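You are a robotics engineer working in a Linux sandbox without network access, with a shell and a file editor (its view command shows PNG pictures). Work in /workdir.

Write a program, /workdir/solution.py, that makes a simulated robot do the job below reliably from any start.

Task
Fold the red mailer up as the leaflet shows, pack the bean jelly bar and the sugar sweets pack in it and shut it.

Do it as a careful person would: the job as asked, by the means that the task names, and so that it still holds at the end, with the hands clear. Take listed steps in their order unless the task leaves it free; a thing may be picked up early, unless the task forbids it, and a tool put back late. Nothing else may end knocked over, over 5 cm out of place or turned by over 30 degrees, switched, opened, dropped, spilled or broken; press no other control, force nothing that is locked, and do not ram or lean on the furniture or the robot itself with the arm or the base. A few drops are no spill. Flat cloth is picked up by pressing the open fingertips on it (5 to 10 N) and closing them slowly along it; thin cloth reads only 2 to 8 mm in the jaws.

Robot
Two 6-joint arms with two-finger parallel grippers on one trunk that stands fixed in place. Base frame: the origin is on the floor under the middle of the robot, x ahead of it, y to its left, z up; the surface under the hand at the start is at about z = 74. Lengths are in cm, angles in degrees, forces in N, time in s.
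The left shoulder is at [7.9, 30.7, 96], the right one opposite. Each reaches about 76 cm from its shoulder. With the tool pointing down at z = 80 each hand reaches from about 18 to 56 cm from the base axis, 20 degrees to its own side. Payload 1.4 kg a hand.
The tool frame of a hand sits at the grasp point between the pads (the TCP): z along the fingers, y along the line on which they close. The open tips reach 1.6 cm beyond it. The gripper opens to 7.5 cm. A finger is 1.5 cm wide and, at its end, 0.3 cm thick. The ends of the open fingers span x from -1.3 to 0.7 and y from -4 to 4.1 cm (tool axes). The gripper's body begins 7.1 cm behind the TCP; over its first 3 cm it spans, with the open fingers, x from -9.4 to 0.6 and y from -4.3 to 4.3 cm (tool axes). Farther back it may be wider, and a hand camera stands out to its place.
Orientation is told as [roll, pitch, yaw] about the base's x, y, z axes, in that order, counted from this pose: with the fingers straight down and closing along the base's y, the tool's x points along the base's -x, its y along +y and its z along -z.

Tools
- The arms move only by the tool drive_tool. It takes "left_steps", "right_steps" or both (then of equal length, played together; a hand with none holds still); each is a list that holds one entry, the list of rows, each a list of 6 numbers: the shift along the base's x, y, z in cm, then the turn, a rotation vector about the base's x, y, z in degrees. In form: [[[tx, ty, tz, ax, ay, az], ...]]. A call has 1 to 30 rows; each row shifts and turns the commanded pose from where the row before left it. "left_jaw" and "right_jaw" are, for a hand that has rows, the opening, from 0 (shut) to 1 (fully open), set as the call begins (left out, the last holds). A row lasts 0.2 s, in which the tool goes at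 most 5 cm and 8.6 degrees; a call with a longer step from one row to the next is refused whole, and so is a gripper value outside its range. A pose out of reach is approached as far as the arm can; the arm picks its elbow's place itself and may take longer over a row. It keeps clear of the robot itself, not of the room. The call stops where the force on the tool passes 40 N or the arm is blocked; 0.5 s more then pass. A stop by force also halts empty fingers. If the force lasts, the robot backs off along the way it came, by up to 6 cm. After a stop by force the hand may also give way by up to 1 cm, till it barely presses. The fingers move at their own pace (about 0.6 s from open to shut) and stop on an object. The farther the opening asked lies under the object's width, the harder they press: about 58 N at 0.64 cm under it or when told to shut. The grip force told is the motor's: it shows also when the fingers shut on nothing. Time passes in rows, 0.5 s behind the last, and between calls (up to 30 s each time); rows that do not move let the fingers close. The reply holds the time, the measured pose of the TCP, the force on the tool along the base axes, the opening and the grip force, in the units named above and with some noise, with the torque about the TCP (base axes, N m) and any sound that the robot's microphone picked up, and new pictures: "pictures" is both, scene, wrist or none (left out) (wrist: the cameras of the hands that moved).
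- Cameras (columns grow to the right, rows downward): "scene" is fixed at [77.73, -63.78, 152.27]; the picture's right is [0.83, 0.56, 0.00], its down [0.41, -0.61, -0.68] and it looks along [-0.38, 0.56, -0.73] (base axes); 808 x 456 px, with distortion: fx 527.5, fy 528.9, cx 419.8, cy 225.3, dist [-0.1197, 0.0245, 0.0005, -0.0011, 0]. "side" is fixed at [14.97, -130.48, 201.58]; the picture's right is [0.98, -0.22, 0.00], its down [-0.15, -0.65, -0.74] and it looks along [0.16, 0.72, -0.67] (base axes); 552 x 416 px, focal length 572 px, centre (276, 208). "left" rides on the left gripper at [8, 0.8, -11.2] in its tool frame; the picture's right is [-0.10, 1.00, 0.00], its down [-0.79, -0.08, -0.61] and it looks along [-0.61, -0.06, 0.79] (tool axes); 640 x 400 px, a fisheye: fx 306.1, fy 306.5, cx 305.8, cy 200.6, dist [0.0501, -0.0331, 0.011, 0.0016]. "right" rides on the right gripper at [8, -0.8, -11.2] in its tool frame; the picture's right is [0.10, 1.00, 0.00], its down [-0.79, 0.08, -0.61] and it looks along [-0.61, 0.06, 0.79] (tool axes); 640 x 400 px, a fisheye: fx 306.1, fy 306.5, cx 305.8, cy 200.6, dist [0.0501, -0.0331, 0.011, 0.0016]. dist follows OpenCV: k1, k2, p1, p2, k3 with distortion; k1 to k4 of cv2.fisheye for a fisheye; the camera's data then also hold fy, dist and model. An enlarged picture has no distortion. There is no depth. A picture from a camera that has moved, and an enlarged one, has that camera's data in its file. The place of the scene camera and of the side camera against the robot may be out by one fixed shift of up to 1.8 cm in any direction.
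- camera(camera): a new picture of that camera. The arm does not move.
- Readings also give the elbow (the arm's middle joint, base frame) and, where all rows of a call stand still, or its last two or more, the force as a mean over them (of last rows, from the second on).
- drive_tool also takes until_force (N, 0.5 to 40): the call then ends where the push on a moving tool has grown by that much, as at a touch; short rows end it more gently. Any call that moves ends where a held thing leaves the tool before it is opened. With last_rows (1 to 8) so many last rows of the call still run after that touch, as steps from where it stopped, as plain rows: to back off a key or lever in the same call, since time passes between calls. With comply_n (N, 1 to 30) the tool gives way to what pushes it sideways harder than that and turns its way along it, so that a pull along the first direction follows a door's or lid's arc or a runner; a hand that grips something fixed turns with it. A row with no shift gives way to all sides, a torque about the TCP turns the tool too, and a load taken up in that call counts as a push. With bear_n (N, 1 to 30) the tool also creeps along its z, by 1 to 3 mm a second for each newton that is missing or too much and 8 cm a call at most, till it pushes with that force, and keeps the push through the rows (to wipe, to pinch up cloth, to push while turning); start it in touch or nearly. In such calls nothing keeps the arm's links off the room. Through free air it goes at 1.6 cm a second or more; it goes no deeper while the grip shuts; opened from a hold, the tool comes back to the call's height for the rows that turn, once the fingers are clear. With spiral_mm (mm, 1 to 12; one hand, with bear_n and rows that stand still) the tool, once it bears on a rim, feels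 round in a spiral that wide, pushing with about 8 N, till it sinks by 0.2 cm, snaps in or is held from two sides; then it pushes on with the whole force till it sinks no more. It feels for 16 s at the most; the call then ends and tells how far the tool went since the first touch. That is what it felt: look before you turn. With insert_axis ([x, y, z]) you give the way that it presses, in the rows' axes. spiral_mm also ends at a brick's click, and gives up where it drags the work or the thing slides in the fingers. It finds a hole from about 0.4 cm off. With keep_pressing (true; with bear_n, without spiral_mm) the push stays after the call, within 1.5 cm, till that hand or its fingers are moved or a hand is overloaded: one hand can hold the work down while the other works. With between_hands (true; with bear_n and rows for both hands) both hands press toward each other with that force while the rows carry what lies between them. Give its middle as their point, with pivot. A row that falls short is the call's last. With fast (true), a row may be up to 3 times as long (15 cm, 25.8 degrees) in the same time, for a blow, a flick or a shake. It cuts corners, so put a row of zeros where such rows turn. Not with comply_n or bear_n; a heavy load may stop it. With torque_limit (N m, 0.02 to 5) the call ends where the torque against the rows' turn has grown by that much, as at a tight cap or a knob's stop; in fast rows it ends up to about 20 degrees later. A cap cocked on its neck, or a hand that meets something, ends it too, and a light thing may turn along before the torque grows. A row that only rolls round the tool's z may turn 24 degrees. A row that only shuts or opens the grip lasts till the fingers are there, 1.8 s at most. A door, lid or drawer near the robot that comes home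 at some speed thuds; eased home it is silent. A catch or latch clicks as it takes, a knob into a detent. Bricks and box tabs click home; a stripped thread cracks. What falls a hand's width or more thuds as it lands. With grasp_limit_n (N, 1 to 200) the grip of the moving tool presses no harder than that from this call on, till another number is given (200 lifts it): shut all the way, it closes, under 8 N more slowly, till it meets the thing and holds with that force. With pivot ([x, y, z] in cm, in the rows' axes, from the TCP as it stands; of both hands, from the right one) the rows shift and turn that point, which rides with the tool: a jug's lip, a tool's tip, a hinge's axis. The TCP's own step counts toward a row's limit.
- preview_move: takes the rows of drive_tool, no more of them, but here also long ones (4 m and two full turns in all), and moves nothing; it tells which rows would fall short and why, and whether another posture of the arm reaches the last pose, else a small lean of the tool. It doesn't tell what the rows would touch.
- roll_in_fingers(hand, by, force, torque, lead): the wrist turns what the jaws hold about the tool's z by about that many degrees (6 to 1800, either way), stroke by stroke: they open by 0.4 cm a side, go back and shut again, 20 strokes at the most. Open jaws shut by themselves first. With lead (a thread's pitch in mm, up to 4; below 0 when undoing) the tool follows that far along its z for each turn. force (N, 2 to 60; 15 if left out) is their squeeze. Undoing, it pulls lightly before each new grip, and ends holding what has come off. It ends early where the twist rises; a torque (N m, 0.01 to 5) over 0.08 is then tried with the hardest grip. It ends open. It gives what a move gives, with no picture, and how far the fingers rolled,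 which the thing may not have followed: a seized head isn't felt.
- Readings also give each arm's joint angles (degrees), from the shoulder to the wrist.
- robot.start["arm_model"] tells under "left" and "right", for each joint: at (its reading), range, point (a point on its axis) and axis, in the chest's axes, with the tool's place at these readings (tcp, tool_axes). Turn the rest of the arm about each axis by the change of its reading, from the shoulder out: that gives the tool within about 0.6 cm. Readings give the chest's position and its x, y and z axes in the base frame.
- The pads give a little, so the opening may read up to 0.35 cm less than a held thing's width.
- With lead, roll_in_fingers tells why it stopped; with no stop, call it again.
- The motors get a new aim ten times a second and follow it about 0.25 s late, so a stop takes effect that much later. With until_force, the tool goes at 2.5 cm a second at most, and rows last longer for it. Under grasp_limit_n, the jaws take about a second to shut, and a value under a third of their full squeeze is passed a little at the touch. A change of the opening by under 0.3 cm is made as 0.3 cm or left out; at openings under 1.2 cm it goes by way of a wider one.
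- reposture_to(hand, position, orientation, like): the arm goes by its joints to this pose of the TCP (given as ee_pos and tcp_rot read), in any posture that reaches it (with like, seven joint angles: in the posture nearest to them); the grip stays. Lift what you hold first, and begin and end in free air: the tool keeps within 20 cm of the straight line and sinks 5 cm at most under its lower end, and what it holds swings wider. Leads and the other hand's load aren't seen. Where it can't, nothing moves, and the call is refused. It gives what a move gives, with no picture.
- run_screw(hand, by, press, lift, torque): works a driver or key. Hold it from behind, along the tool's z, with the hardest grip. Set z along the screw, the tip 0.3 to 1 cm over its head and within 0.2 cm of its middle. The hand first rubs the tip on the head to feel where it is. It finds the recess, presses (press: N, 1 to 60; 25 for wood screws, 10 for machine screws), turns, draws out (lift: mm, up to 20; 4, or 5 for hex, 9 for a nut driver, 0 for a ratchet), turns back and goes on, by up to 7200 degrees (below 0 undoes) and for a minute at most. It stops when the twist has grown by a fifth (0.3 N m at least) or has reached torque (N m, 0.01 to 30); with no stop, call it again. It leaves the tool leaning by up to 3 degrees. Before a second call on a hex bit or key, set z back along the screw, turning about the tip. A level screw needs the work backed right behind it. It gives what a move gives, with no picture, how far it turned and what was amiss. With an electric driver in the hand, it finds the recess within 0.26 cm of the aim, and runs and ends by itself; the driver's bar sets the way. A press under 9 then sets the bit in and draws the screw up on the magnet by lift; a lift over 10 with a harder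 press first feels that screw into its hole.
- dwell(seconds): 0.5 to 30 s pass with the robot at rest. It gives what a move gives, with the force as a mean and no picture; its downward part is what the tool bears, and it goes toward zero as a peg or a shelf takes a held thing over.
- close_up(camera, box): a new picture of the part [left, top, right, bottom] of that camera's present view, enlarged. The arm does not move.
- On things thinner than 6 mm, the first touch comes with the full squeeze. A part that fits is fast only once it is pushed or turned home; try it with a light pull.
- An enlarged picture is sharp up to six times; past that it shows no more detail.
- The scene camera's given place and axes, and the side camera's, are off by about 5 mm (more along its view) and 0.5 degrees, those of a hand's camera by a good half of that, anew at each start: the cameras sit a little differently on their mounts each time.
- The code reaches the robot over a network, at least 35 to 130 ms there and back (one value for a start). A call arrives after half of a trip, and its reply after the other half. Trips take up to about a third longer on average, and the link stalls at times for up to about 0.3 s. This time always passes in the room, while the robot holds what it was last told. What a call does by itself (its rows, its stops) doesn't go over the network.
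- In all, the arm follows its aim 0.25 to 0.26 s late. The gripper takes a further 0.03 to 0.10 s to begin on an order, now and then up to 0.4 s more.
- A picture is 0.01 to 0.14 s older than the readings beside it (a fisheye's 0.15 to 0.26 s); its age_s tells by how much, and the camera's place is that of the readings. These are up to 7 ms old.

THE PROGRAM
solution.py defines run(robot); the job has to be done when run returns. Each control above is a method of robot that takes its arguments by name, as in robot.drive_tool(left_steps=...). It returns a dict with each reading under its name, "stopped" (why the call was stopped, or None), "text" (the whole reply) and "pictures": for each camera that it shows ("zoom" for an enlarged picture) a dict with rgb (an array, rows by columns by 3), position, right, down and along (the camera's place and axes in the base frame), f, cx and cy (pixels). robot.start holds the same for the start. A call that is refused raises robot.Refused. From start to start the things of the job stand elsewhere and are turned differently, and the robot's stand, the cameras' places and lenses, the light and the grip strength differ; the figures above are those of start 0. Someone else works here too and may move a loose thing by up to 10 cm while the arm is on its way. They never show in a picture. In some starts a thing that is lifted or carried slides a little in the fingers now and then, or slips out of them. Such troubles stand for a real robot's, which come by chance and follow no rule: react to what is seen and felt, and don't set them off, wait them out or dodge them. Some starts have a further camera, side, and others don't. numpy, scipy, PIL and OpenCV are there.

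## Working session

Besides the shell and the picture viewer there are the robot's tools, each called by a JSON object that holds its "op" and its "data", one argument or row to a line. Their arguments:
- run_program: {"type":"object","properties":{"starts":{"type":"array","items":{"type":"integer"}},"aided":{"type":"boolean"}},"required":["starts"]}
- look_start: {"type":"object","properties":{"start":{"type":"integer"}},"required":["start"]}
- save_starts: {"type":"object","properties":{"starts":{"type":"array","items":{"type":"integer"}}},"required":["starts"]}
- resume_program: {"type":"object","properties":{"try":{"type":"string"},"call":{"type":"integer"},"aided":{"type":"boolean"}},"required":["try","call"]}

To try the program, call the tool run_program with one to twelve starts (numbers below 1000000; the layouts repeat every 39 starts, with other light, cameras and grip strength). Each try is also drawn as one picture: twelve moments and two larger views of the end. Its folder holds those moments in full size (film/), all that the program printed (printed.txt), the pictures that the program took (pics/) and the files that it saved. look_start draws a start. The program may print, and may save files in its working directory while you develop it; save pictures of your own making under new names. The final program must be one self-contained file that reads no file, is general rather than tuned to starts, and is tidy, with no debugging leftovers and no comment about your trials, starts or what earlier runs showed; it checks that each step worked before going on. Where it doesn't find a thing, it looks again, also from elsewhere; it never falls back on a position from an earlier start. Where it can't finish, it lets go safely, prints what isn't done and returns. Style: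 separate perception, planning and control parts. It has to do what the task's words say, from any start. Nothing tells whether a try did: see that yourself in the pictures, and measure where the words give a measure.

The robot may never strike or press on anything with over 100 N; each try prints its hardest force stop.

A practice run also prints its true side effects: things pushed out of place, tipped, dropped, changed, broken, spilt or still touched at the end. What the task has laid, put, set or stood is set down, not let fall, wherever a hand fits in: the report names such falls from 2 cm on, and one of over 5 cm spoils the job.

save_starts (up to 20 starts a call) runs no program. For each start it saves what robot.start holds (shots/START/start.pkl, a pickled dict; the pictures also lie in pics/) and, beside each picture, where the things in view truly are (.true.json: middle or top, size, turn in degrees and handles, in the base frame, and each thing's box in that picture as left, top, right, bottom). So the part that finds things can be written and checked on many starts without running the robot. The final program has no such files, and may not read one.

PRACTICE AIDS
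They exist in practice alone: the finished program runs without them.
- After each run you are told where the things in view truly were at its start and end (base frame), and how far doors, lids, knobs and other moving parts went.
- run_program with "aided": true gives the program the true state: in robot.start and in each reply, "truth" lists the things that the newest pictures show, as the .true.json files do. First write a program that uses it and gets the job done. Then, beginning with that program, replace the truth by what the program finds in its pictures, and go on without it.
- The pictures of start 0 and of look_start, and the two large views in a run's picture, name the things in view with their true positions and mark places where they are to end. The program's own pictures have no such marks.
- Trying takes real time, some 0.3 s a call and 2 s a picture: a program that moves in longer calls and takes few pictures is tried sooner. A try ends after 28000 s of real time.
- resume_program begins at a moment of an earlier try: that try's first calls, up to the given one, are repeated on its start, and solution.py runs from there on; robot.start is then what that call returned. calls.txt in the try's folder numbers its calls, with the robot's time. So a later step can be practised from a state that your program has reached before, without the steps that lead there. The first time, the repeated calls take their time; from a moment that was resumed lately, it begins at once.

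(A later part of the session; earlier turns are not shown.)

View /workdir/tmp/a.png

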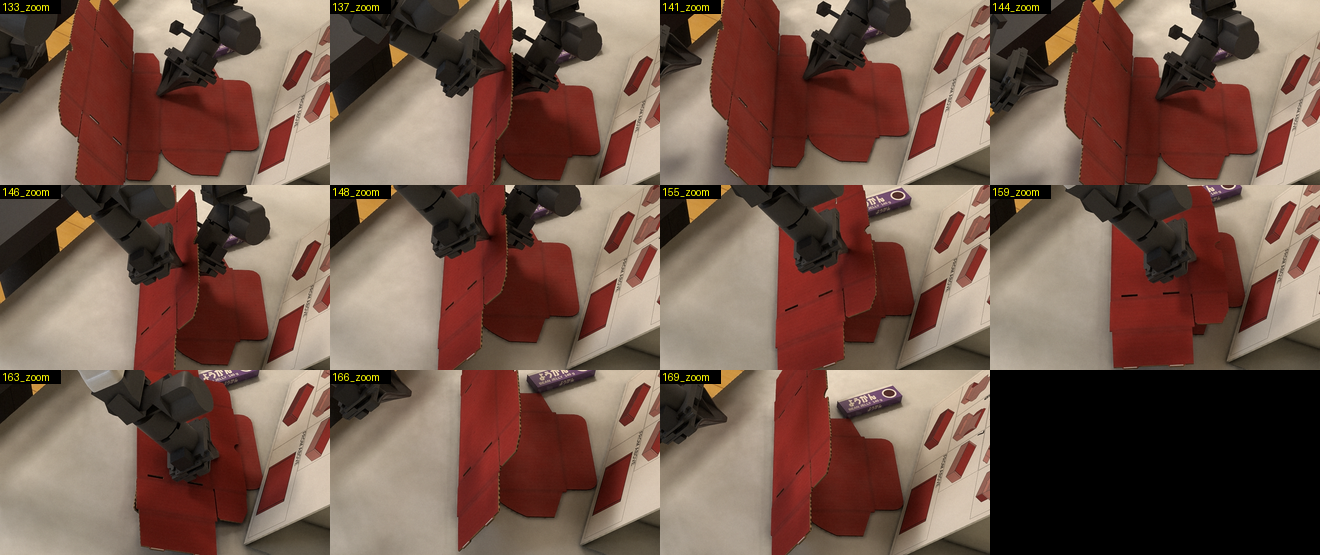

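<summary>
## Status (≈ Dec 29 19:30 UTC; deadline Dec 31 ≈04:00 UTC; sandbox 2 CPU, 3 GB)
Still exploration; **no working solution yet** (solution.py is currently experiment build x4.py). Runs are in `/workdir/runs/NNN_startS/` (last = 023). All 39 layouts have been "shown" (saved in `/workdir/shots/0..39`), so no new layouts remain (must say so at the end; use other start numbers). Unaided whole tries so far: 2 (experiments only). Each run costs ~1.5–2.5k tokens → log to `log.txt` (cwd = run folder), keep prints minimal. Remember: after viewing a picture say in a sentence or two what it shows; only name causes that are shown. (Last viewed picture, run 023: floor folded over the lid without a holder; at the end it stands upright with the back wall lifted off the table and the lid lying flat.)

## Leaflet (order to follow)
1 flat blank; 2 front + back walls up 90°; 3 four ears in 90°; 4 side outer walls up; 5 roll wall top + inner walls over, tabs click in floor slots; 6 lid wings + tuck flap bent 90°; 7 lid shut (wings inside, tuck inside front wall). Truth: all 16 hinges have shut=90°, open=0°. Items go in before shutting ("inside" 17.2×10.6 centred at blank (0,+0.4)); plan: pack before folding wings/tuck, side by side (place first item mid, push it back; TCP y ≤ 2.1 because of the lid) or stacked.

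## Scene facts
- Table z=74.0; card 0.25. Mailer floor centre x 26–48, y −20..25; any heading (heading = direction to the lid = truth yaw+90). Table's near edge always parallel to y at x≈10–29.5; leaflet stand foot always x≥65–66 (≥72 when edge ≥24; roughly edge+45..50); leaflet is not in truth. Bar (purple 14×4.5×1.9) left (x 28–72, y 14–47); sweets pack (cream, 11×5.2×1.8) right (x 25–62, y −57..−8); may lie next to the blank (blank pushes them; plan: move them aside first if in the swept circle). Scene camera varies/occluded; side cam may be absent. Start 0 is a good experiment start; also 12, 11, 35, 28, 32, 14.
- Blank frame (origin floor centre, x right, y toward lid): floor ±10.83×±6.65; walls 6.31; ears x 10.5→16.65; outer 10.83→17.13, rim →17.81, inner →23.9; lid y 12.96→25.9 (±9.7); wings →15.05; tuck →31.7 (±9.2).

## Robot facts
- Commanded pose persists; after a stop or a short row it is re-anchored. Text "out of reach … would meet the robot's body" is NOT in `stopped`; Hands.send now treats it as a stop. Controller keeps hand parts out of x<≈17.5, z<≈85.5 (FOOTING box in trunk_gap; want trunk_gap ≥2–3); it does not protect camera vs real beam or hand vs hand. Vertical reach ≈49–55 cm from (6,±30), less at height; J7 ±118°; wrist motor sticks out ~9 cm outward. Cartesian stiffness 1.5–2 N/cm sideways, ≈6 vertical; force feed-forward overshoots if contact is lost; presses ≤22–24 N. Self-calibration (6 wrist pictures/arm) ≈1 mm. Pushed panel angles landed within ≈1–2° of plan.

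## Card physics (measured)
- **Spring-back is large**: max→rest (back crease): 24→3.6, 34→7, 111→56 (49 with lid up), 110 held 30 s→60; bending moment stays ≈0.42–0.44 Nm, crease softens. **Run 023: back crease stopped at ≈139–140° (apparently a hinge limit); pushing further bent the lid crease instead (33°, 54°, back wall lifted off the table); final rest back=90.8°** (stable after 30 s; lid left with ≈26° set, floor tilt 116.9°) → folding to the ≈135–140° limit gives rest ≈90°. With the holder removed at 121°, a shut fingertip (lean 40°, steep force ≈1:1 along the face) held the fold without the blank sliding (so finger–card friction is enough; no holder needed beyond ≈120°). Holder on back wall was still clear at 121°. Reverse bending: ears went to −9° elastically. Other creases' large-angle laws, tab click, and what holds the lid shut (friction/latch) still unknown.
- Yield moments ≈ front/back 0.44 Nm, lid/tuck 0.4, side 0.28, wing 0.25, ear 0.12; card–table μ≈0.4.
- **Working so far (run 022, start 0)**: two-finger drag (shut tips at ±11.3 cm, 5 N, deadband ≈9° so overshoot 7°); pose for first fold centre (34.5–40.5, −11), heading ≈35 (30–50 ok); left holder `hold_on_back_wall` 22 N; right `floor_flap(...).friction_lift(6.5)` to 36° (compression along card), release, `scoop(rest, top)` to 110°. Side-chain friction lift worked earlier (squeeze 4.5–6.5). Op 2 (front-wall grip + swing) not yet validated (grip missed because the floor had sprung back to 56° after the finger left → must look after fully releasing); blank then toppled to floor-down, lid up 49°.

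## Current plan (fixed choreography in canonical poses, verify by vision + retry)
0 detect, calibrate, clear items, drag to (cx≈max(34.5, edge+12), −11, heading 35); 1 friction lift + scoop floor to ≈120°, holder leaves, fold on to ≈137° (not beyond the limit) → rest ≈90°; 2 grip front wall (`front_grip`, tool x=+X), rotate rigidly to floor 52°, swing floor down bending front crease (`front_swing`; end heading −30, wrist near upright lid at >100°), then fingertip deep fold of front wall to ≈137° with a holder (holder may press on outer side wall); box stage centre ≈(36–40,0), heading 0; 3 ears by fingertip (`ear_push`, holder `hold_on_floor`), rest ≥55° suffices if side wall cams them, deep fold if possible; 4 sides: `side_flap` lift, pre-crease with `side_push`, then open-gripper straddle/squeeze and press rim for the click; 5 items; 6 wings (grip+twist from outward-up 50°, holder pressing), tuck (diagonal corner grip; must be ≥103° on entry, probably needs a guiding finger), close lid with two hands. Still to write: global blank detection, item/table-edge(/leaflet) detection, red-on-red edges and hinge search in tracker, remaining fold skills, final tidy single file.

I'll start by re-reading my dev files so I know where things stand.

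```bash
cd /workdir; ls; ls dev dev/tmp; wc -l dev/*.py; cat dev/a_base.py dev/b_kin.py dev/c_model.py
```

```text
__pycache__
dev
pics
runs
shots
solution.py
start0
tmp
dev:
a_base.py
b_kin.py
c_model.py
cam.py
chk.py
d_shape.py
e1.py
e10.py
e2.py
e3.py
e4.py
e5.py
e6.py
e7.py
e8.py
e9.py
e_track.py
f_plan.py
g_hands.py
lib.py
mk.sh
mont.py
t_dev.py
t_flat.py
t_motion.py
x1.py
x2.py
x2b.py
x3.py
x4.py
  151 dev/a_base.py
   81 dev/b_kin.py
   67 dev/c_model.py
   22 dev/cam.py
   36 dev/chk.py
  100 dev/d_shape.py
   19 dev/e1.py
   31 dev/e10.py
   22 dev/e2.py
   32 dev/e3.py
   28 dev/e4.py
   26 dev/e5.py
   14 dev/e6.py
   30 dev/e7.py
   32 dev/e8.py
   28 dev/e9.py
  232 dev/e_track.py
  149 dev/f_plan.py
  119 dev/g_hands.py
   22 dev/lib.py
   12 dev/mont.py
  126 dev/t_dev.py
   59 dev/t_flat.py
  110 dev/t_motion.py
   64 dev/x1.py
   36 dev/x2.py
   36 dev/x2b.py
   14 dev/x3.py
   20 dev/x4.py
 1718 total
import numpy as np
import cv2
from scipy.spatial.transform import Rotation

# ----------------------------------------------------------------------------
# Geometry helpers
# ----------------------------------------------------------------------------
EX, EY, EZ = np.eye(3)
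TOOL_DOWN = np.diag([-1.0, 1.0, -1.0])
SIDES = ("left", "right")


def vec(*values):
    return np.array(values, float)


def unit(v):
    v = np.asarray(v, float)
    return v / max(np.linalg.norm(v), 1e-12)


def cosd(a):
    return np.cos(np.radians(a))


def sind(a):
    return np.sin(np.radians(a))


def wrap(a):
    return (a + 180.0) % 360.0 - 180.0


def heading(v):
    return float(np.degrees(np.arctan2(v[1], v[0])))


def rotvec(v):
    """Rotation matrix of a rotation vector in degrees."""
    return cv2.Rodrigues(np.radians(np.asarray(v, float)))[0]


def turn_of(R):
    """Rotation vector in degrees of a rotation matrix."""
    return Rotation.from_matrix(R).as_rotvec(degrees=True)


def frame(R=None, p=None):
    T = np.eye(4)
    if R is not None:
        T[:3, :3] = R
    if p is not None:
        T[:3, 3] = p
    return T


def inverse(T):
    return frame(T[:3, :3].T, -T[:3, :3].T @ T[:3, 3])


def apply(T, points):
    return np.asarray(points, float) @ T[:3, :3].T + T[:3, 3]


def turn_about(point, turn):
    """Rigid motion that turns about an axis through a point."""
    R = rotvec(turn)
    return frame(R, point - R @ point)


def flat_pose(x, y, z, yaw):
    return frame(rotvec(EZ * yaw), (x, y, z))


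def tool_axes(along, across):
    """Tool orientation with the fingers along one direction and x as near as can be to another."""
    z = unit(along)
    x = unit(across - z * np.dot(across, z))
    return np.column_stack([x, np.cross(z, x), z])


def blend(A, B, s):
    """The pose a share s of the way from A to B."""
    R = rotvec(turn_of(B[:3, :3] @ A[:3, :3].T) * s) @ A[:3, :3]
    return frame(R, A[:3, 3] + (B[:3, 3] - A[:3, 3]) * s)


def read_pose(reply, side):
    R = Rotation.from_euler("xyz", reply[side + "_tcp_rot"], degrees=True).as_matrix()
    return frame(R @ TOOL_DOWN, reply[side + "_ee_pos"])


# ----------------------------------------------------------------------------
# Cameras
# ----------------------------------------------------------------------------
class Picture:
    """A picture with its lens and its pose (columns: right, down, along)."""

    def __init__(self, data):
        self.rgb = np.ascontiguousarray(data["rgb"])
        self.height, self.width = self.rgb.shape[:2]
        R = np.column_stack([data["right"], data["down"], data["along"]])
        u, _, vt = np.linalg.svd(R)
        self.pose = frame(u @ vt, data["position"])
        self.focal = vec(data["f"], data.get("fy", data["f"]))
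        self.centre = vec(data["cx"], data["cy"])
        self.model = data.get("model")
        self.dist = np.asarray(data.get("dist", np.zeros(5)), float)

    def pixels(self, local):
        """Pixels of points given in the camera's own axes."""
        x, y, z = local[..., 0], local[..., 1], local[..., 2]
        k = self.dist
        if self.model == "fisheye":
            r = np.hypot(x, y) + 1e-9
            t = np.minimum(np.arctan2(r, z), 1.6)
            t2 = t * t
            s = t * (1 + t2 * (k[0] + t2 * (k[1] + t2 * (k[2] + t2 * k[3])))) / r
            a, b = x * s, y * s
        else:
            z = np.maximum(z, 1e-3)
            a, b = x / z, y / z
            r2 = np.minimum(a * a + b * b, 1.5)
            s = 1 + r2 * (k[0] + r2 * (k[1] + r2 * k[4]))
            a, b = (a * s + 2 * k[2] * a * b + k[3] * (r2 + 2 * a * a),
                    b * s + k[2] * (r2 + 2 * b * b) + 2 * k[3] * a * b)
        return np.stack([a, b], -1) * self.focal + self.centre

    def project(self, points, pose=None):
        return self.pixels(apply(inverse(self.pose if pose is None else pose), points))

    def rays(self, pixels):
        """Unit rays of pixels, in the camera's own axes."""
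        q = (np.asarray(pixels, float).reshape(-1, 2) - self.centre) / self.focal
        k = self.dist
        if self.model == "fisheye":
            r = np.linalg.norm(q, axis=1) + 1e-9
            t = r.copy()
            for _ in range(8):
                t2 = t * t
                t = r / (1 + t2 * (k[0] + t2 * (k[1] + t2 * (k[2] + t2 * k[3]))))
            return np.column_stack([q * (np.sin(t) / r)[:, None], np.cos(t)])
        flat = cv2.undistortPoints(q.reshape(-1, 1, 2), np.eye(3), k).reshape(-1, 2)
        d = np.column_stack([flat, np.ones(len(flat))])
        return d / np.linalg.norm(d, axis=1)[:, None]

    def on_level(self, pixels, z):
        """Where the rays of pixels meet the level plane at height z."""
        d = self.rays(pixels) @ self.pose[:3, :3].T
        eye = self.pose[:3, 3]
        return eye + d * ((z - eye[2]) / np.minimum(d[:, 2], -1e-3))[:, None]


# ----------------------------------------------------------------------------
# The arms: kinematics and shape
# ----------------------------------------------------------------------------
MIRROR = {"left": 1.0, "right": -1.0}
ARM_ROOT = {"left": vec(6.0, 30.0, 96.0), "right": vec(6.0, -30.0, 96.0)}
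SHOULDER_OUT, UPPER_ARM, FOREARM, FOREARM_BEND = 2.0, 26.4, 25.22, 13.76
WRIST_LINK, HAND_LENGTH, HAND_CRANK = 7.4, 16.63, 4.4
JOINT_RANGE = np.array([[-148, 173], [-88, 118], [2, 175], [-88, 88], [2, 178], [-118, 118]], float)


def read_joints(reply, side):
    return np.delete(np.array(reply[side + "_joint angles"], float), 2)


def forward(side, q):
    """Tool pose and the points shoulder, elbow, end of forearm and wrist for six joint angles."""
    s = MIRROR[side]
    out = vec(cosd(q[0]), -s * sind(q[0]), 0.0)
    across = np.cross(EZ, out)

    def leaning(angle):
        return sind(angle) * out + cosd(angle) * EZ

    shoulder = ARM_ROOT[side] + SHOULDER_OUT * out
    elbow = shoulder + UPPER_ARM * leaning(q[1])
    knuckle = elbow + FOREARM * leaning(q[1] + q[2] - FOREARM_BEND)
    pitch = q[1] + q[2] + q[3]
    wrist = knuckle + WRIST_LINK * leaning(pitch)
    z = cosd(q[4] - 90) * leaning(pitch) + s * sind(q[4] - 90) * across
    x = rotvec(-s * q[5] * z) @ leaning(pitch + 90)
    tool = frame(np.column_stack([x, np.cross(z, x), z]), wrist + HAND_LENGTH * z + HAND_CRANK * x)
    return tool, np.array([shoulder, elbow, knuckle, wrist])


def backward(side, tool):
    """Joint angles for a tool pose, and how many degrees they stay inside their ranges (below 0: out of reach)."""
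    s = MIRROR[side]
    x, z = tool[:3, 0], tool[:3, 2]
    w = tool[:3, 3] - HAND_LENGTH * z - HAND_CRANK * x - ARM_ROOT[side]
    azimuth = np.arctan2(w[1], w[0])
    out = vec(np.cos(azimuth), np.sin(azimuth), 0.0)
    across = vec(-out[1], out[0], 0.0)
    pitch = np.arctan2(z @ out, z[2]) % (2 * np.pi)
    swing = np.degrees(np.arcsin(np.clip(s * (z @ across), -1, 1)))
    r = np.hypot(w[0], w[1]) - SHOULDER_OUT - WRIST_LINK * np.sin(pitch)
    h = w[2] - WRIST_LINK * np.cos(pitch)
    span = np.hypot(r, h)
    c = (span ** 2 - UPPER_ARM ** 2 - FOREARM ** 2) / (2 * UPPER_ARM * FOREARM)
    bend = np.arccos(np.clip(c, -1, 1))
    lean = np.arctan2(r, h) - np.arctan2(FOREARM * np.sin(bend), UPPER_ARM + FOREARM * np.cos(bend))
    back = np.cos(pitch) * out - np.sin(pitch) * EZ
    roll = np.degrees(np.arctan2(-s * (x @ np.cross(z, back)), x @ back))
    q2, q3 = np.degrees(lean), np.degrees(bend) + FOREARM_BEND
    q = vec(-s * np.degrees(azimuth), q2, q3, np.degrees(pitch) - q2 - q3, 90 + swing, roll)
    slack = min(np.min(q - JOINT_RANGE[:, 0]), np.min(JOINT_RANGE[:, 1] - q),
                5.0 * (UPPER_ARM + FOREARM - 0.3 - span))
    return q, float(slack)


def jacobian(side, q):
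    """Shift (cm) and turn (radians) of the tool for each radian of each joint."""
    tool = forward(side, q)[0]
    columns = []
    for step in np.eye(6) * 0.01:
        moved = forward(side, q + step)[0]
        spin = moved[:3, :3] @ tool[:3, :3].T
        columns.append(np.r_[moved[:3, 3] - tool[:3, 3], spin[2, 1], spin[0, 2], spin[1, 0]])
    return np.array(columns).T / np.radians(0.01)


JOINT_STIFFNESS = vec(80.0, 80.0, 80.0, 10.0, 10.0, 10.0)
TIP = vec(0.0, 0.0, 1.6)


def joint_lead(side, q, force, point=TIP, moment=(0.0, 0.0, 0.0)):
    """Degrees by which the aim of the soft joints must lead for a point of the tool to give a force and a moment."""
    arm = forward(side, q)[0][:3, :3] @ point
    torque = jacobian(side, q).T @ np.r_[force, np.cross(arm, force) + moment] / 100.0
    return np.degrees(torque / JOINT_STIFFNESS)


# ----------------------------------------------------------------------------
# The mailer. Its frame: origin under the middle of the floor panel, x to its
# right, y to its back (the lid), z up. Outlines are those of the flat blank.
# ----------------------------------------------------------------------------
CARD = 0.25
HALF_WIDTH, HALF_DEPTH, WALL = 10.83, 6.65, 6.31
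EAR_X, RIM_X, INNER_X, INNER_END = 10.5, 17.13, 17.81, 23.9
LID_Y, TUCK_Y, TUCK_END, WING_X = 12.96, 25.9, 31.7, 9.7


class Panel:
    def __init__(self, name, parent, point, axis, outline):
        self.name, self.parent = name, parent
        self.point = vec(point[0], point[1], CARD / 2)
        self.axis = vec(axis[0], axis[1], 0.0)
        outline = np.array(outline, float)
        following = np.roll(outline, -1, 0)
        if np.sum(outline[:, 0] * following[:, 1] - outline[:, 1] * following[:, 0]) < 0:
            outline = outline[::-1]
        self.outline = outline


def build_panels():
    def both(half):
        return half + [(-x, y) for x, y in half[::-1]]

    front = [(EAR_X, -HALF_DEPTH), (EAR_X, -LID_Y), (1.05, -LID_Y), (0.95, -12.4), (0.5, -11.98)]
    tuck = [(9.2, TUCK_Y), (9.2, 29.8), (9.0, 30.55), (8.5, 31.15), (7.85, 31.55), (7.1, TUCK_END)]
    panels = [
        Panel("floor", None, (0, 0), (1, 0), both([(HALF_WIDTH, -HALF_DEPTH), (HALF_WIDTH, HALF_DEPTH)])),
        Panel("front", "floor", (0, -HALF_DEPTH), (-1, 0), both(front)),
        Panel("back", "floor", (0, HALF_DEPTH), (1, 0), both([(EAR_X, HALF_DEPTH), (EAR_X, LID_Y)])),
        Panel("lid", "back", (0, LID_Y), (1, 0), both([(WING_X, LID_Y), (WING_X, TUCK_Y)])),
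        Panel("tuck", "lid", (0, TUCK_Y), (1, 0), both(tuck)),
    ]
    ear = [(EAR_X, 6.95), (16.3, 6.95), (16.65, 7.4), (16.65, 11.15), (14.2, 12.5), (EAR_X, 12.75)]
    wing = [(WING_X, 13.15), (11.3, 13.8), (12.45, 14.75), (13.45, 15.95), (14.6, 17.85), (15.05, 18.9),
            (15.05, 23.45), (WING_X, 25.35)]

    def strip(x0, y0, x1, y1):
        return [(x0, -y0), (x1, -y1), (x1, y1), (x0, y0)]

    for s, tag in ((1, "R"), (-1, "L")):
        for name, parent, hinge, outline in (
                ("front_ear", "front", EAR_X, [(x, -y) for x, y in ear]),
                ("back_ear", "back", EAR_X, ear),
                ("outer", "floor", HALF_WIDTH, strip(HALF_WIDTH, 6.75, RIM_X, 6.75)),
                ("rim", "outer" + tag, RIM_X, strip(RIM_X, 6.35, INNER_X, 6.33)),
                ("inner", "rim" + tag, INNER_X, strip(INNER_X, 6.33, INNER_END, 6.05)),
                ("wing", "lid", WING_X, wing)):
            panels.append(Panel(name + tag, parent, (s * hinge, 0), (0, -s), [(s * x, y) for x, y in outline]))
    return {panel.name: panel for panel in panels}


PANELS = build_panels()
HINGES = [name for name in PANELS if name != "floor"]


def panel_frames(pose, angles):
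    """For each panel, the motion that takes its points of the flat blank to where they are now."""
    frames = {"floor": pose}
    for name in HINGES:
        panel = PANELS[name]
        frames[name] = frames[panel.parent] @ turn_about(panel.point, panel.axis * angles.get(name, 0.0))
    return framesls: cannot access 'dev/tmp': No such file or directory
```

```bash
cd /workdir; cat dev/d_shape.py dev/e_track.py
```

```text
# ----------------------------------------------------------------------------
# Shapes for keeping clear: the arms as balls (x, y, z, radius), the card as flat panels
# ----------------------------------------------------------------------------
FINGER_BALLS = np.array([
    [0.0, 0.15, 1.1, 0.55], [-0.1, 0.25, 0.0, 0.65], [-1.3, 0.25, -0.2, 0.6], [-0.1, 0.45, -1.5, 0.7],
    [-1.4, 0.45, -1.6, 0.7], [-2.7, 0.45, -1.7, 0.7], [-0.3, 0.7, -3.2, 0.9], [-2.2, 0.7, -3.3, 0.9],
    [-4.0, 0.7, -3.4, 0.9], [-0.6, 1.1, -5.2, 1.2], [-3.0, 1.1, -5.2, 1.2], [-5.5, 1.1, -5.2, 1.2],
    [-8.2, 1.1, -6.2, 1.2]])
BODY_BALLS = np.array(
    [[x, y, -8.0, 1.5] for x in (-0.8, -3.2, -5.6, -8.0) for y in (-2.9, 0.0, 2.9)]
    + [[-4.4, 0.0, z, 3.1] for z in (-11.0, -14.0, -17.0, -19.0)]
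    + [[x, 0.0, -12.0, 1.4] for x in (0.0, 2.0, 4.0, 6.0)] + [[8.6, 0.0, -12.0, 2.4]])
FINGERS = slice(0, 2 * len(FINGER_BALLS))
HAND = slice(0, 2 * len(FINGER_BALLS) + len(BODY_BALLS))
BEAM = vec(-12.0, -42.0, 83.0), vec(12.5, 42.0, 89.5)
FOOTING = vec(-12.0, -45.0, 60.0), vec(16.0, 45.0, 84.0)
MAST = np.array([[0.0, 0.0, z, 3.5] for z in range(90, 135, 3)])


def robot_balls(side, tool, gap):
    """The balls of a hand and its arm: fingers, gripper, wrist, forearm, upper arm."""
    fingers = np.vstack([(FINGER_BALLS + [0, gap / 2, 0, 0]) * [1, s, 1, 1] for s in (1, -1)])
    hand = np.vstack([fingers, BODY_BALLS])
    hand[:, :3] = apply(tool, hand[:, :3])
    shoulder, elbow, knuckle, wrist = forward(side, backward(side, tool)[0])[1]
    motor = unit(np.cross(np.cross(EZ, wrist - ARM_ROOT[side]), knuckle - wrist))
    arm = [[*(wrist + motor * d), 3.4] for d in (3.0, 6.0)] + [[*(knuckle + motor * 4.0), 4.0]]
    for a, b, count, radius in ((wrist, knuckle, 2, 3.6), (knuckle, elbow, 7, 4.2), (elbow, shoulder, 6, 4.8)):
        arm += [[*(a + (b - a) * k / count), radius] for k in range(count)]
    return np.vstack([hand, arm])


def ball_gap(a, b):
    d = np.linalg.norm(a[:, None, :3] - b[None, :, :3], axis=2)
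    return float(np.min(d - a[:, None, 3] - b[None, :, 3]))


def box_gap(balls, low, high):
    outside = np.maximum(np.maximum(low - balls[:, :3], balls[:, :3] - high), 0.0)
    return float(np.min(np.linalg.norm(outside, axis=1) - balls[:, 3]))


def trunk_gap(balls):
    """Room between a hand with its wrist and the robot's own beam and mast."""
    near = balls[:HAND.stop + 6]
    return min(box_gap(near, *BEAM), box_gap(near, *FOOTING), ball_gap(near, MAST))


def panel_borders(outline):
    """Half planes (nx, ny, offset) that bound a panel."""
    hull = cv2.convexHull(outline.astype(np.float32)).reshape(-1, 2).astype(float)
    along = np.roll(hull, -1, 0) - hull
    normals = np.column_stack([along[:, 1], -along[:, 0]]) / np.linalg.norm(along, axis=1)[:, None]
    normals *= np.sign(np.sum(normals * (hull - hull.mean(0)), axis=1))[:, None]
    return np.column_stack([normals, np.sum(normals * hull, axis=1)])


BORDERS = {name: panel_borders(panel.outline) for name, panel in PANELS.items()}


def beyond_panel(name, flat):
    """How far points of the blank's plane lie outside a panel (below 0: inside)."""
    border = BORDERS[name]
    return np.max(flat[..., :2] @ border[:, :2].T - border[:, 2], axis=-1)


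def card_gap(balls, frames, names):
    least = np.inf
    for name in names:
        local = apply(inverse(frames[name]), balls[:, :3])
        d = np.hypot(np.maximum(beyond_panel(name, local), 0.0), local[:, 2] - CARD / 2)
        least = min(least, float(np.min(d - balls[:, 3])) - CARD / 2)
    return least


def cast_on_card(eye, rays, frames):
    """For each ray the number of the first panel that it meets (-1: none) and the distance."""
    first, reach = np.full(len(rays), -1), np.full(len(rays), np.inf)
    for k, name in enumerate(PANELS):
        back = inverse(frames[name])
        origin, local = apply(back, eye), rays @ back[:3, :3].T
        t = (CARD / 2 - origin[2]) / np.where(np.abs(local[:, 2]) < 1e-6, 1e-6, local[:, 2])
        hit = (t > 0) & (t < reach) & (beyond_panel(name, origin + local * t[:, None]) < 0)
        first[hit], reach[hit] = k, t[hit]
    return first, reach


def hidden_by_robot(eye, rays, reach, balls, margin):
    """Which rays pass through an arm, the mast or the beam before they have gone their reach."""
    balls = np.vstack([balls, MAST])
    towards = balls[:, :3] - eye
    t = rays @ towards.T
    miss = np.sum(towards ** 2, axis=1) - t ** 2
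    hidden = np.any((miss < (balls[:, 3] + margin) ** 2) & (t > 0) & (t < reach[:, None] + balls[:, 3]), axis=1)
    steps = np.where(np.abs(rays) < 1e-9, 1e-9, rays)
    a, b = (BEAM[0] - margin - eye) / steps, (BEAM[1] + margin - eye) / steps
    enter, leave = np.minimum(a, b).max(1), np.maximum(a, b).min(1)
    return hidden | ((enter < leave) & (enter > 0) & (enter < reach))


# ----------------------------------------------------------------------------
# Perception: one estimate holds the errors of the arms and cameras and the
# state of the mailer, and is fitted to the card's edges in the pictures
# ----------------------------------------------------------------------------
ARM_DOUBT = np.r_[[4.0] * 6, [1.5] * 3, [0.6] * 2, [0.3] * 3, [0.25] * 3]
FIXED_DOUBT = np.r_[[0.5] * 3, [1.0] * 3]
TUNE_AT = {"left": slice(0, 17), "right": slice(17, 34), "scene": slice(34, 40), "side": slice(40, 46)}
TUNES = 46
STATES = TUNES + 6 + len(HINGES)
HINGE_AT = {name: TUNES + 6 + k for k, name in enumerate(HINGES)}
SHAKE = np.r_[[0.2] * 3, [0.1] * 3]
NAMES = list(PANELS)


def lineage(name):
    return [] if name == "floor" else lineage(PANELS[name].parent) + [name]


def edge_marks(spacing=0.6):
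    """Points along the cut edges and creases: panel number, place, outward normal."""
    marks = []
    for k, panel in enumerate(PANELS.values()):
        for a, b in zip(panel.outline, np.roll(panel.outline, -1, 0)):
            count = max(1, int(round(np.linalg.norm(b - a) / spacing)))
            t = unit(b - a)
            marks += [[k, *(a + (b - a) * (i + 0.5) / count), t[1], -t[0]] for i in range(count)]
    marks = np.array(marks)
    level = np.zeros((len(marks), 1))
    return marks[:, 0].astype(int), np.hstack([marks[:, 1:3], level + CARD / 2]), np.hstack([marks[:, 3:], level])


MARK_PANEL, MARK_POINT, MARK_NORMAL = edge_marks()
CARRIED_BY = np.array([[hinge in lineage(name) for hinge in HINGES] for name in NAMES])


def sample(image, pixels):
    """Values of an image at a two-dimensional array of pixels."""
    pixels = pixels.astype(np.float32)
    return cv2.remap(image, pixels[..., 0], pixels[..., 1], cv2.INTER_LINEAR, borderMode=cv2.BORDER_REPLICATE)


class View(Picture):
    """A picture with the readings of its moment and the measures that edges are found in."""

    def __init__(self, camera, data, reply):
        super().__init__(data)
        self.camera = camera
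        self.joints = {side: read_joints(reply, side) for side in SIDES}
        self.gaps = {side: reply[side + "_finger_gap"] for side in SIDES}
        if camera in SIDES:
            self.mount = inverse(read_pose(reply, camera)) @ self.pose
        smooth = cv2.GaussianBlur(self.rgb.astype(np.float32), (0, 0), 0.7)
        red, green = smooth[..., 0], smooth[..., 1]
        self.redness = (red - green) / (red + green + 12.0)
        self.shade = np.log(smooth + 8.0)


class Estimate:
    def __init__(self):
        self.tune = np.zeros(TUNES)
        self.pose = np.eye(4)
        self.angles = dict.fromkeys(HINGES, 0.0)
        self.cov = np.diag(np.r_[ARM_DOUBT, ARM_DOUBT, FIXED_DOUBT, FIXED_DOUBT, np.full(STATES - TUNES, 0.01)] ** 2)

    # -- the arms and cameras as they truly stand
    def footing(self, side, tune):
        t = tune[TUNE_AT[side]]
        return frame(None, t[6:9]) @ turn_about(vec(35.0, 0.0, 74.0), vec(t[9], t[10], 0.0))

    def tool(self, side, joints, tune=None):
        tune = self.tune if tune is None else tune
        return self.footing(side, tune) @ forward(side, joints + tune[TUNE_AT[side]][:6])[0]

    def joints_for(self, side, tool):
        """The joint readings at which the tool truly has this pose, and their slack."""
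        q, slack = backward(side, inverse(self.footing(side, self.tune)) @ tool)
        q = q - self.tune[TUNE_AT[side]][:6]
        return q, min(slack, backward(side, forward(side, q)[0])[1], q[2] - FOREARM_BEND - 10.0)

    def eye(self, view, tune=None):
        tune = self.tune if tune is None else tune
        t = tune[TUNE_AT[view.camera]][-6:]
        given = view.mount if view.camera in SIDES else view.pose
        pose = frame(rotvec(t[:3]) @ given[:3, :3], given[:3, 3] + t[3:])
        return self.tool(view.camera, view.joints[view.camera], tune) @ pose if view.camera in SIDES else pose

    def screening_balls(self, view):
        balls = []
        for side in SIDES:
            own = robot_balls(side, self.tool(side, view.joints[side]), view.gaps[side])
            balls.append(own[:HAND.stop - 5] if side == view.camera else own)
        return np.vstack(balls)

    # -- the mailer
    def frames(self, **changes):
        return panel_frames(self.pose, {**self.angles, **changes})

    def loosen(self, shift=0.0, yaw=0.0, lift=0.0, **hinges):
        """Admit that the mailer may have moved by so much since it was last seen."""
        extra = np.zeros(STATES)
        extra[TUNES:TUNES + 6] = shift, shift, lift, 4.0 * lift, 4.0 * lift, yaw
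        for name, doubt in hinges.items():
            extra[HINGE_AT[name]] = doubt
        self.cov = self.cov + np.diag(extra ** 2)

    def moved(self, step):
        """Pose and hinge angles after a step of the state."""
        pose = frame(rotvec(step[TUNES + 3:TUNES + 6]) @ self.pose[:3, :3], self.pose[:3, 3] + step[TUNES:TUNES + 3])
        return pose, {name: angle + step[HINGE_AT[name]] for name, angle in self.angles.items()}

    def eye_twists(self, view, tune):
        """Turn (radians) and shift of a camera for a unit of each of its errors."""
        eye = self.eye(view, tune)
        twists = np.zeros((6, TUNES))
        for k in range(TUNES)[TUNE_AT[view.camera]]:
            D = (self.eye(view, tune + 0.01 * np.eye(TUNES)[k]) @ inverse(eye) - np.eye(4)) / 0.01
            twists[:, k] = D[2, 1], D[0, 2], D[1, 0], *D[:3, 3]
        return twists

    def fit(self, views, rounds=9):
        """Fit the state to the card's edges in some views; returns for each (edges expected, edges matched)."""
        size = STATES + 6 * len(views)
        prior = np.zeros((size, size))
        prior[:STATES, :STATES] = np.linalg.inv(self.cov)
        prior[STATES:, STATES:] = np.diag(np.tile(SHAKE, len(views)) ** -2.0)
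        spread = np.linalg.inv(prior)
        twists = [self.eye_twists(view, self.tune) for view in views]
        screens = [self.screening_balls(view) for view in views]
        x = np.zeros(size)
        for turn in range(rounds):
            pose, angles = self.moved(x)
            frames = panel_frames(pose, angles)
            rows, offsets, widths, owners = [], [], [], []
            for k, view in enumerate(views):
                own = slice(STATES + 6 * k, STATES + 6 * k + 6)
                eye = self.eye(view, self.tune + x[:TUNES])
                eye = frame(rotvec(x[own][:3]) @ eye[:3, :3], eye[:3, 3] + x[own][3:])
                edges = Edges(view, eye, frames, screens[k])
                J = np.zeros((len(edges.points), size))
                J[:, :TUNES] = -edges.wrench @ twists[k]
                J[:, TUNES:STATES] = edges.mailer_slopes(frames)
                J[:, own] = -edges.slopes_about(eye[:3, 3])
                doubt = np.sqrt(np.sum((J @ spread) * J, axis=1))
                width = np.clip(2.5 * doubt, 3.0, 60.0) * 0.62 ** turn + 2.5
                rows.append(J), widths.append(width), offsets.append(edges.search(width))
                owners.append(np.full(len(J), k))
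            J, offset, width, owner = (np.concatenate(part) for part in (rows, offsets, widths, owners))
            found = np.isfinite(offset)
            offset = np.nan_to_num(offset)
            step = np.zeros(size)
            for _ in range(6):
                weight = found / (1 + ((offset - J @ step) / (0.3 * width)) ** 2) ** 2 / (0.4 * width) ** 2
                information = prior + J.T @ (J * weight[:, None])
                step = np.linalg.solve(information, J.T @ (weight * offset) - prior @ x)
            x += step
        matched = found & (np.abs(offset - J @ step) < 1.3)
        self.pose, self.angles = self.moved(x)
        self.tune = self.tune + x[:TUNES]
        self.cov = np.linalg.inv(information)[:STATES, :STATES]
        return [(int(np.sum(owner == k)), int(np.sum(matched & (owner == k)))) for k in range(len(views))]


class Edges:
    """The card's edges that a camera should see, for one state of the mailer."""

    def __init__(self, view, eye, frames, screens):
        self.view = view
        stack = np.array([frames[name] for name in NAMES])[MARK_PANEL]
        middle = np.einsum("nij,nj->ni", stack[:, :3, :3], MARK_POINT) + stack[:, :3, 3]
        outward = np.einsum("nij,nj->ni", stack[:, :3, :3], MARK_NORMAL)
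        face, origin = stack[:, :3, 2], eye[:3, 3]
        reach = np.linalg.norm(middle - origin, axis=1)
        rays = (middle - origin) / reach[:, None]
        across = np.cross(rays, np.cross(outward, face))
        across /= np.linalg.norm(across, axis=1)[:, None] + 1e-9
        across *= np.sign(np.sum(across * outward, axis=1))[:, None]
        points = middle + face * (CARD / 2 * np.sign(np.sum(across * face, axis=1)))[:, None]
        pixels = view.project(points, eye)
        keep = ((pixels > 5).all(1) & (pixels < [view.width - 6, view.height - 6]).all(1)
                & (rays @ eye[:3, 2] > 0.3))
        keep[keep] = ~hidden_by_robot(origin, rays[keep], reach[keep], screens, 0.3)
        index = np.flatnonzero(keep)
        probe = np.maximum(4.0 * reach[index] / view.focal[0], 0.45)[:, None] * across[index]
        inner = middle[index] - 0.1 * outward[index] - origin
        outer = points[index] + probe - origin
        both = np.vstack([inner, outer])
        first, depth = cast_on_card(origin, both / np.linalg.norm(both, axis=1)[:, None], frames)
        seen = first[:len(index)] == MARK_PANEL[index]
        index = index[seen & (first[len(index):] < 0)]
        self.panel, self.points, self.pixels = MARK_PANEL[index], points[index], pixels[index]
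        slope = np.stack([view.project(self.points + 0.01 * axis, eye) - self.pixels for axis in np.eye(3)], 2) / 0.01
        along = np.einsum("nij,nj->ni", slope, np.cross(outward, face)[index])
        normal = np.column_stack([along[:, 1], -along[:, 0]]) / (np.linalg.norm(along, axis=1)[:, None] + 1e-9)
        self.normal = normal * np.sign(np.einsum("ni,nij,nj->n", normal, slope, across[index]))[:, None]
        push = np.einsum("ni,nij->nj", self.normal, slope)
        self.wrench = np.hstack([np.cross(self.points, push), push])

    def slopes_about(self, centre):
        """Pixels that each edge moves for a degree about each axis through a point, and for a cm along it."""
        push = self.wrench[:, 3:]
        return np.hstack([np.radians(np.cross(self.points - centre, push)), push])

    def mailer_slopes(self, frames):
        whole = self.slopes_about(frames["floor"][:3, 3])
        columns = [whole[:, 3:], whole[:, :3]]
        for k, name in enumerate(HINGES):
            axis, point = frames[name][:3, :3] @ PANELS[name].axis, apply(frames[name], PANELS[name].point)
            turn = np.radians(self.wrench @ np.r_[axis, np.cross(point, axis)])
            columns.append((turn * CARRIED_BY[self.panel, k])[:, None])
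        return np.hstack(columns)

    def search(self, width):
        """How far along its normal each edge lies in the picture (nan: not found)."""
        if not len(width):
            return np.zeros(0)
        half = np.ceil(width.max()) + 3.0
        s = np.arange(-half, half + 0.1, 0.5)
        lines = self.pixels[:, None] + s[None, :, None] * self.normal[:, None]
        red, shade = sample(self.view.redness, lines), sample(self.view.shade, lines)
        inside, outside = red[:, :-12], red[:, 12:]
        brighter = shade[:, 12:, 1] - shade[:, :-12, 1]
        likely = (inside > 0.25) & (inside - outside > 0.17) & (brighter > 0.1)
        steep = shade[:, 7:-5, 1] - shade[:, 5:-7, 1] + red[:, 5:-7] - red[:, 7:-5]
        s = s[6:-6]
        score = steep * likely * np.exp(-0.5 * (s / width[:, None]) ** 2) * (np.abs(s) <= width[:, None])
        best = np.clip(score.argmax(1), 1, len(s) - 2)
        rows = np.arange(len(best))
        a, b, c = (steep[rows, best + k] for k in (-1, 0, 1))
        fine = np.clip(0.25 * (a - c) / np.minimum(a - 2 * b + c, -1e-6), -0.25, 0.25)
        return np.where(score.max(1) > 0.03, s[best] + fine, np.nan)
```

```bash
cd /workdir; cat dev/f_plan.py dev/g_hands.py
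```

```text
# ----------------------------------------------------------------------------
# Planning: the hands' routes for each fold. They are written for the right
# hand in the mailer's frame and mirrored for the left one. Moments are in N cm.
# ----------------------------------------------------------------------------
OPENING = 7.5
GRASP = vec(0.0, 0.0, 0.0)
BALL, BALL_RADIUS = vec(0.0, 0.0, 1.15), 0.45
NOTHING = (0.0, 0.0, 0.0)
FRONTWARD = (0.0, -1.0, 0.0)
SPRING_BACK = 21.0
YIELD = {"front": 44.0, "back": 44.0, "lid": 40.0, "tuck": 38.0, "side": 28.0, "wing": 25.0, "ear": 12.0}
OTHER = {"left": "right", "right": "left"}
TAG = {"left": "L", "right": "R"}


class Goal:
    """A true pose of the tool, and the force and moment that a point of the tool is to give there."""

    def __init__(self, pose, force=NOTHING, point=TIP, moment=NOTHING):
        self.pose, self.point = pose, point
        self.force, self.moment = np.asarray(force, float), np.asarray(moment, float)

    def shifted(self, shift):
        return Goal(frame(None, shift) @ self.pose, point=self.point)

    def drawn_back(self, distance):
        return self.shifted(-distance * self.pose[:3, 2])

    def giving(self, force=NOTHING, moment=NOTHING, point=None):
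        return Goal(self.pose, force, self.point if point is None else point, moment)


class Stage:
    """The frame of the mailer or of one of its panels, with x towards one hand's own side."""

    def __init__(self, pose, side):
        self.sign = -MIRROR[side]
        self.axes, self.origin = pose[:3, :3] * [self.sign, 1.0, 1.0], pose[:3, 3]

    def goal(self, place, along, camera, point=TIP, force=NOTHING):
        """The goal that brings a point of the tool to a place, with its fingers and its camera in given directions."""
        R = tool_axes(self.axes @ along, self.axes @ camera)
        point = point * [1.0, self.sign, 1.0]
        return Goal(frame(R, self.origin + self.axes @ place - R @ point), self.axes @ force, point)


def lid_down_pose(pose, angle):
    """The mailer's pose when its floor is turned up by an angle about the back crease."""
    back = PANELS["back"]
    return pose @ turn_about(back.point, -back.axis * angle)


def hold_on_back_wall(pose, side):
    return Stage(pose, side).goal((4.0, 12.0, CARD), (-0.8, -0.68, -1.0), (1.0, -0.14, 0.0))


def hold_on_floor(pose, side):
    return Stage(pose, side).goal((4.5, -1.0, CARD), (-0.45, 0.4, -1.0), FRONTWARD)


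class Flap:
    """A flap that is taken up by its free edge with the outer pad of the open hand."""

    def __init__(self, stage, hinge, outward, length, strength, camera):
        self.stage, self.hinge, self.outward, self.camera = stage, vec(*hinge), outward, camera
        self.length, self.load = length, strength / length

    def goal(self, angle, lean, depth=0.0, inward=0.0, upward=0.0, short=0.0):
        """The pad on the edge with its tip a depth below it, or the tip on the face once the flap is steep."""
        along = -sind(lean) * self.outward - cosd(lean) * EZ
        radial = cosd(angle) * self.outward + sind(angle) * EZ
        place = self.hinge + self.length * radial + depth * (along if angle + lean < 90 else -radial)
        pad = TIP + EY * OPENING / 2 * np.sign(np.cross(along, self.camera) @ self.outward)
        return self.stage.goal(place + short * self.outward, along, self.camera, pad,
                               upward * EZ - inward * self.outward)

    def bent(self, angle, rest):
        return self.load * np.clip((angle - rest) / SPRING_BACK, 0.0, 1.0) + 0.3

    def friction_lift(self, squeeze, top=36.0):
        """Press on the table, slide against the flat edge and take it up, pushing along the card all the way."""
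        route = [self.goal(0, 8, upward=-6, short=1.2), self.goal(0, 8, 0, 2, -6), self.goal(0, 8, 0, squeeze + 1, -5)]
        for a in np.linspace(0.0, top, 8):
            across = self.bent(a, 0.0)
            route.append(self.goal(a, 8, 0, squeeze * cosd(a) + across * sind(a), across * cosd(a) - squeeze * sind(a)))
        return route

    def scoop(self, rest, top):
        """Set the tip under a raised edge and push the flap up to an angle."""
        depth = float(np.clip(self.length * sind(rest) - 0.2, 0.0, 1.8))

        def lean(a):
            return np.interp(a, (25.0, 70.0), (15.0, 45.0))
        route = [self.goal(rest, lean(rest), depth, short=3.0), self.goal(rest, lean(rest), depth)]
        for a in np.linspace(rest, top, 2 + int((top - rest) / 9))[1:]:
            slope = max(lean(a), 90.0 - a) if a + lean(a) < 90 else 90.0 - a
            push = self.bent(a, rest) * self.length / (self.length - depth)
            route.append(self.goal(a, lean(a), np.interp(a, (35.0, 55.0), (depth, 1.8)), push * cosd(slope) + 1.0 * (a < 45),
                                   push * sind(slope)))
        return route


def floor_flap(pose, side):
    return Flap(Stage(pose, side), (2.6, HALF_DEPTH, 0.0), -EY, HALF_DEPTH + LID_Y, YIELD["back"], -EX)


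def side_flap(pose, side):
    return Flap(Stage(pose, side), (HALF_WIDTH, -1.0, 0.0), EX, INNER_END - HALF_WIDTH, YIELD["side"], FRONTWARD)


def front_grip(frames, side):
    return Stage(frames["front"], side).goal((3.2, -10.9, CARD / 2), EY, EX, GRASP)


def front_swing(pose, side, floor, front, loaded=True):
    """The grip on the front wall, with the floor at an angle on the back crease and the front crease bent."""
    frames = panel_frames(lid_down_pose(pose, floor), {"front": front})
    goal = front_grip(frames, side)
    foot = apply(inverse(goal.pose) @ pose, PANELS["back"].point)
    bearing = YIELD["front"] / (2 * HALF_DEPTH * cosd(floor)) if loaded else 0.0
    return goal.giving(-bearing * EZ, point=foot)


def ear_push(pose, side, wall, angle, loaded=True):
    """The shut fingertips on an ear that stands at an angle to its upright wall."""
    towards = 1.0 if wall == "back" else -1.0
    out, normal = vec(cosd(angle), -towards * sind(angle), 0.0), vec(-sind(angle), -towards * cosd(angle), 0.0)
    place = vec(EAR_X, towards * HALF_DEPTH, 3.2) + 4.9 * out - (BALL_RADIUS + CARD / 2) * normal
    share = np.clip(angle / 108.0, 0.0, 1.0)
    if wall == "back":
        along, camera = (-0.8, -0.4 + 0.9 * share, -1.0), (-0.77, -0.64, 0.0)
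    else:
        along, camera = (-0.6, 0.3 - 0.1 * share, -1.0), (-0.77, -0.64, 0.0)
    return Stage(pose, side).goal(place, along, camera, BALL, YIELD["ear"] / 4.9 * loaded * normal)


def side_face(outer, rim, inner, distance):
    """A point on the inner wall's pushed face and the way into that face, in the right hand's stage."""
    frames = panel_frames(np.eye(4), {"outerR": outer, "rimR": rim, "innerR": inner})
    return apply(frames["innerR"], (INNER_X + distance, -1.0, 0.0)), frames["innerR"][:3, 2]


def side_push(pose, side, outer, rim, inner, force, off=0.0):
    place, normal = side_face(outer, rim, inner, 4.2)
    lean = np.interp(outer + rim + inner, (60.0, 130.0, 220.0), (55.0, 40.0, 5.0))
    return Stage(pose, side).goal(place - (BALL_RADIUS + off) * normal, (-sind(lean), 0.4 * cosd(lean), -cosd(lean)),
                                  FRONTWARD, BALL, force * normal)


# ----------------------------------------------------------------------------
# Control: moves to true poses, with a lead for the force to push with and for the joints' friction
# ----------------------------------------------------------------------------
JOINT_FRICTION = vec(0.2, 0.65, 0.3, 0.35, 0.35, 0.3)


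class Hands:
    def __init__(self, robot, estimate):
        self.robot, self.estimate, self.reply = robot, estimate, robot.start
        self.sent, self.rest, self.lead, self.slip = {}, {}, {}, {}
        self.clicks = 0
        for side in SIDES:
            self.anchor(side)

    def anchor(self, side):
        self.sent[side] = read_pose(self.reply, side)
        self.rest[side] = backward(side, self.sent[side])[0]
        self.lead[side], self.slip[side] = np.zeros(6), np.zeros(6)

    def joints(self, side):
        return backward(side, read_pose(self.reply, side))[0]

    def pose(self, side):
        return self.estimate.tool(side, self.joints(side))

    def aim(self, side):
        return self.estimate.tool(side, self.rest[side])

    def gap(self, side):
        return self.reply[side + "_finger_gap"]

    def balls(self, side):
        return robot_balls(side, self.pose(side), self.gap(side))

    def pushing(self, side, point=TIP):
        """The force that a point of the tool pushes with, reckoned from how far the joints trail their aim."""
        q = self.joints(side)
        trail = backward(side, self.sent[side])[0] - q - self.slip[side]
        per_newton = np.column_stack([joint_lead(side, q, axis, point) for axis in np.eye(3)])
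        return np.linalg.lstsq(per_newton / JOINT_FRICTION[:, None], trail / JOINT_FRICTION, rcond=None)[0]

    def move(self, routes, step=1.0, jaws=None, by_joints=False, hold=0, **options):
        """Move each hand through its goals, all in step; returns why it was stopped, or None."""
        routes = {side: route if isinstance(route, list) else [route] for side, route in routes.items()}
        states = {side: [(self.rest[side], self.lead[side], self.slip[side])] for side in routes}
        for leg in zip(*routes.values()):
            ways = {side: self.way(side, states[side][-1], goal, by_joints) for side, goal in zip(routes, leg)}
            count = max(self.rows_needed(side, way, step) for side, way in ways.items())
            for side, way in ways.items():
                for k in range(count):
                    q, lead = way((k + 1) / count)
                    before, _, slip = states[side][-1]
                    states[side].append((q, lead, np.clip(slip + 2.0 * (q - before), -JOINT_FRICTION, JOINT_FRICTION)))
        return self.send({side: rows[1:] + rows[-1:] * hold for side, rows in states.items()}, jaws or {}, options)

    def way(self, side, state, goal, by_joints):
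        q0, lead0, _ = state
        q1 = self.estimate.joints_for(side, goal.pose)[0]
        lead1 = joint_lead(side, q1, goal.force, goal.point, goal.moment)
        start = self.estimate.tool(side, q0)

        def at(s):
            q = q0 + (q1 - q0) * s if by_joints else self.estimate.joints_for(side, blend(start, goal.pose, s))[0]
            return q, lead0 + (lead1 - lead0) * s
        return at

    @staticmethod
    def rows_needed(side, way, step):
        poses = [forward(side, sum(way(s)))[0] for s in np.linspace(0, 1, 7)]
        rows = np.array([row_between(a, b) for a, b in zip(poses, poses[1:])])
        turn = min(6.5, 4.0 * step)
        need = max(np.linalg.norm(rows[:, :3], axis=1).max() / step, np.linalg.norm(rows[:, 3:], axis=1).max() / turn)
        return max(1, int(np.ceil(6 * need - 0.01)))

    def send(self, states, jaws, options):
        poses = {side: [forward(side, sum(state))[0] for state in rows] for side, rows in states.items()}
        total = len(next(iter(states.values())))
        for begin in range(0, total, 30):
            end = min(begin + 30, total)
            call = dict(options)
            for side in states:
                chain = [self.sent[side]] + poses[side][begin:end]
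                call[side + "_steps"] = [[row_between(a, b).tolist() for a, b in zip(chain, chain[1:])]]
                if side in jaws:
                    call[side + "_jaw"] = float(np.clip(jaws[side] / OPENING, 0.0, 1.0))
                self.sent[side] = chain[-1]
                self.rest[side], self.lead[side], self.slip[side] = states[side][end - 1]
            self.reply = self.robot.drive_tool(**call)
            self.clicks += "click" in self.reply["text"]
            trouble = self.reply["stopped"] or ("out of reach" in self.reply["text"] and "out of reach")
            if trouble:
                for side in states:
                    self.anchor(side)
                return trouble
        return None

    def wait(self, sides, rows=2, jaws=None, **options):
        states = {side: [(self.rest[side], self.lead[side], self.slip[side])] * rows for side in sides}
        return self.send(states, jaws or {}, options)

    def grip(self, side, opening, force=200):
        return self.wait([side], 3, {side: opening}, grasp_limit_n=force)

    def settle(self, *sides, tries=2):
        """Take out what friction or a load has left of the way."""
        for _ in range(tries):
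            off = [side for side in sides
                   if np.linalg.norm(apply(self.pose(side), TIP) - apply(self.aim(side), TIP)) > 0.15]
            if not off:
                return
            for side in off:
                self.slip[side] = self.slip[side] + np.clip(self.rest[side] - self.joints(side), -1.0, 1.0)
            self.wait(off)


def row_between(a, b):
    return np.r_[b[:3, 3] - a[:3, 3], turn_of(b[:3, :3] @ a[:3, :3].T)]
```

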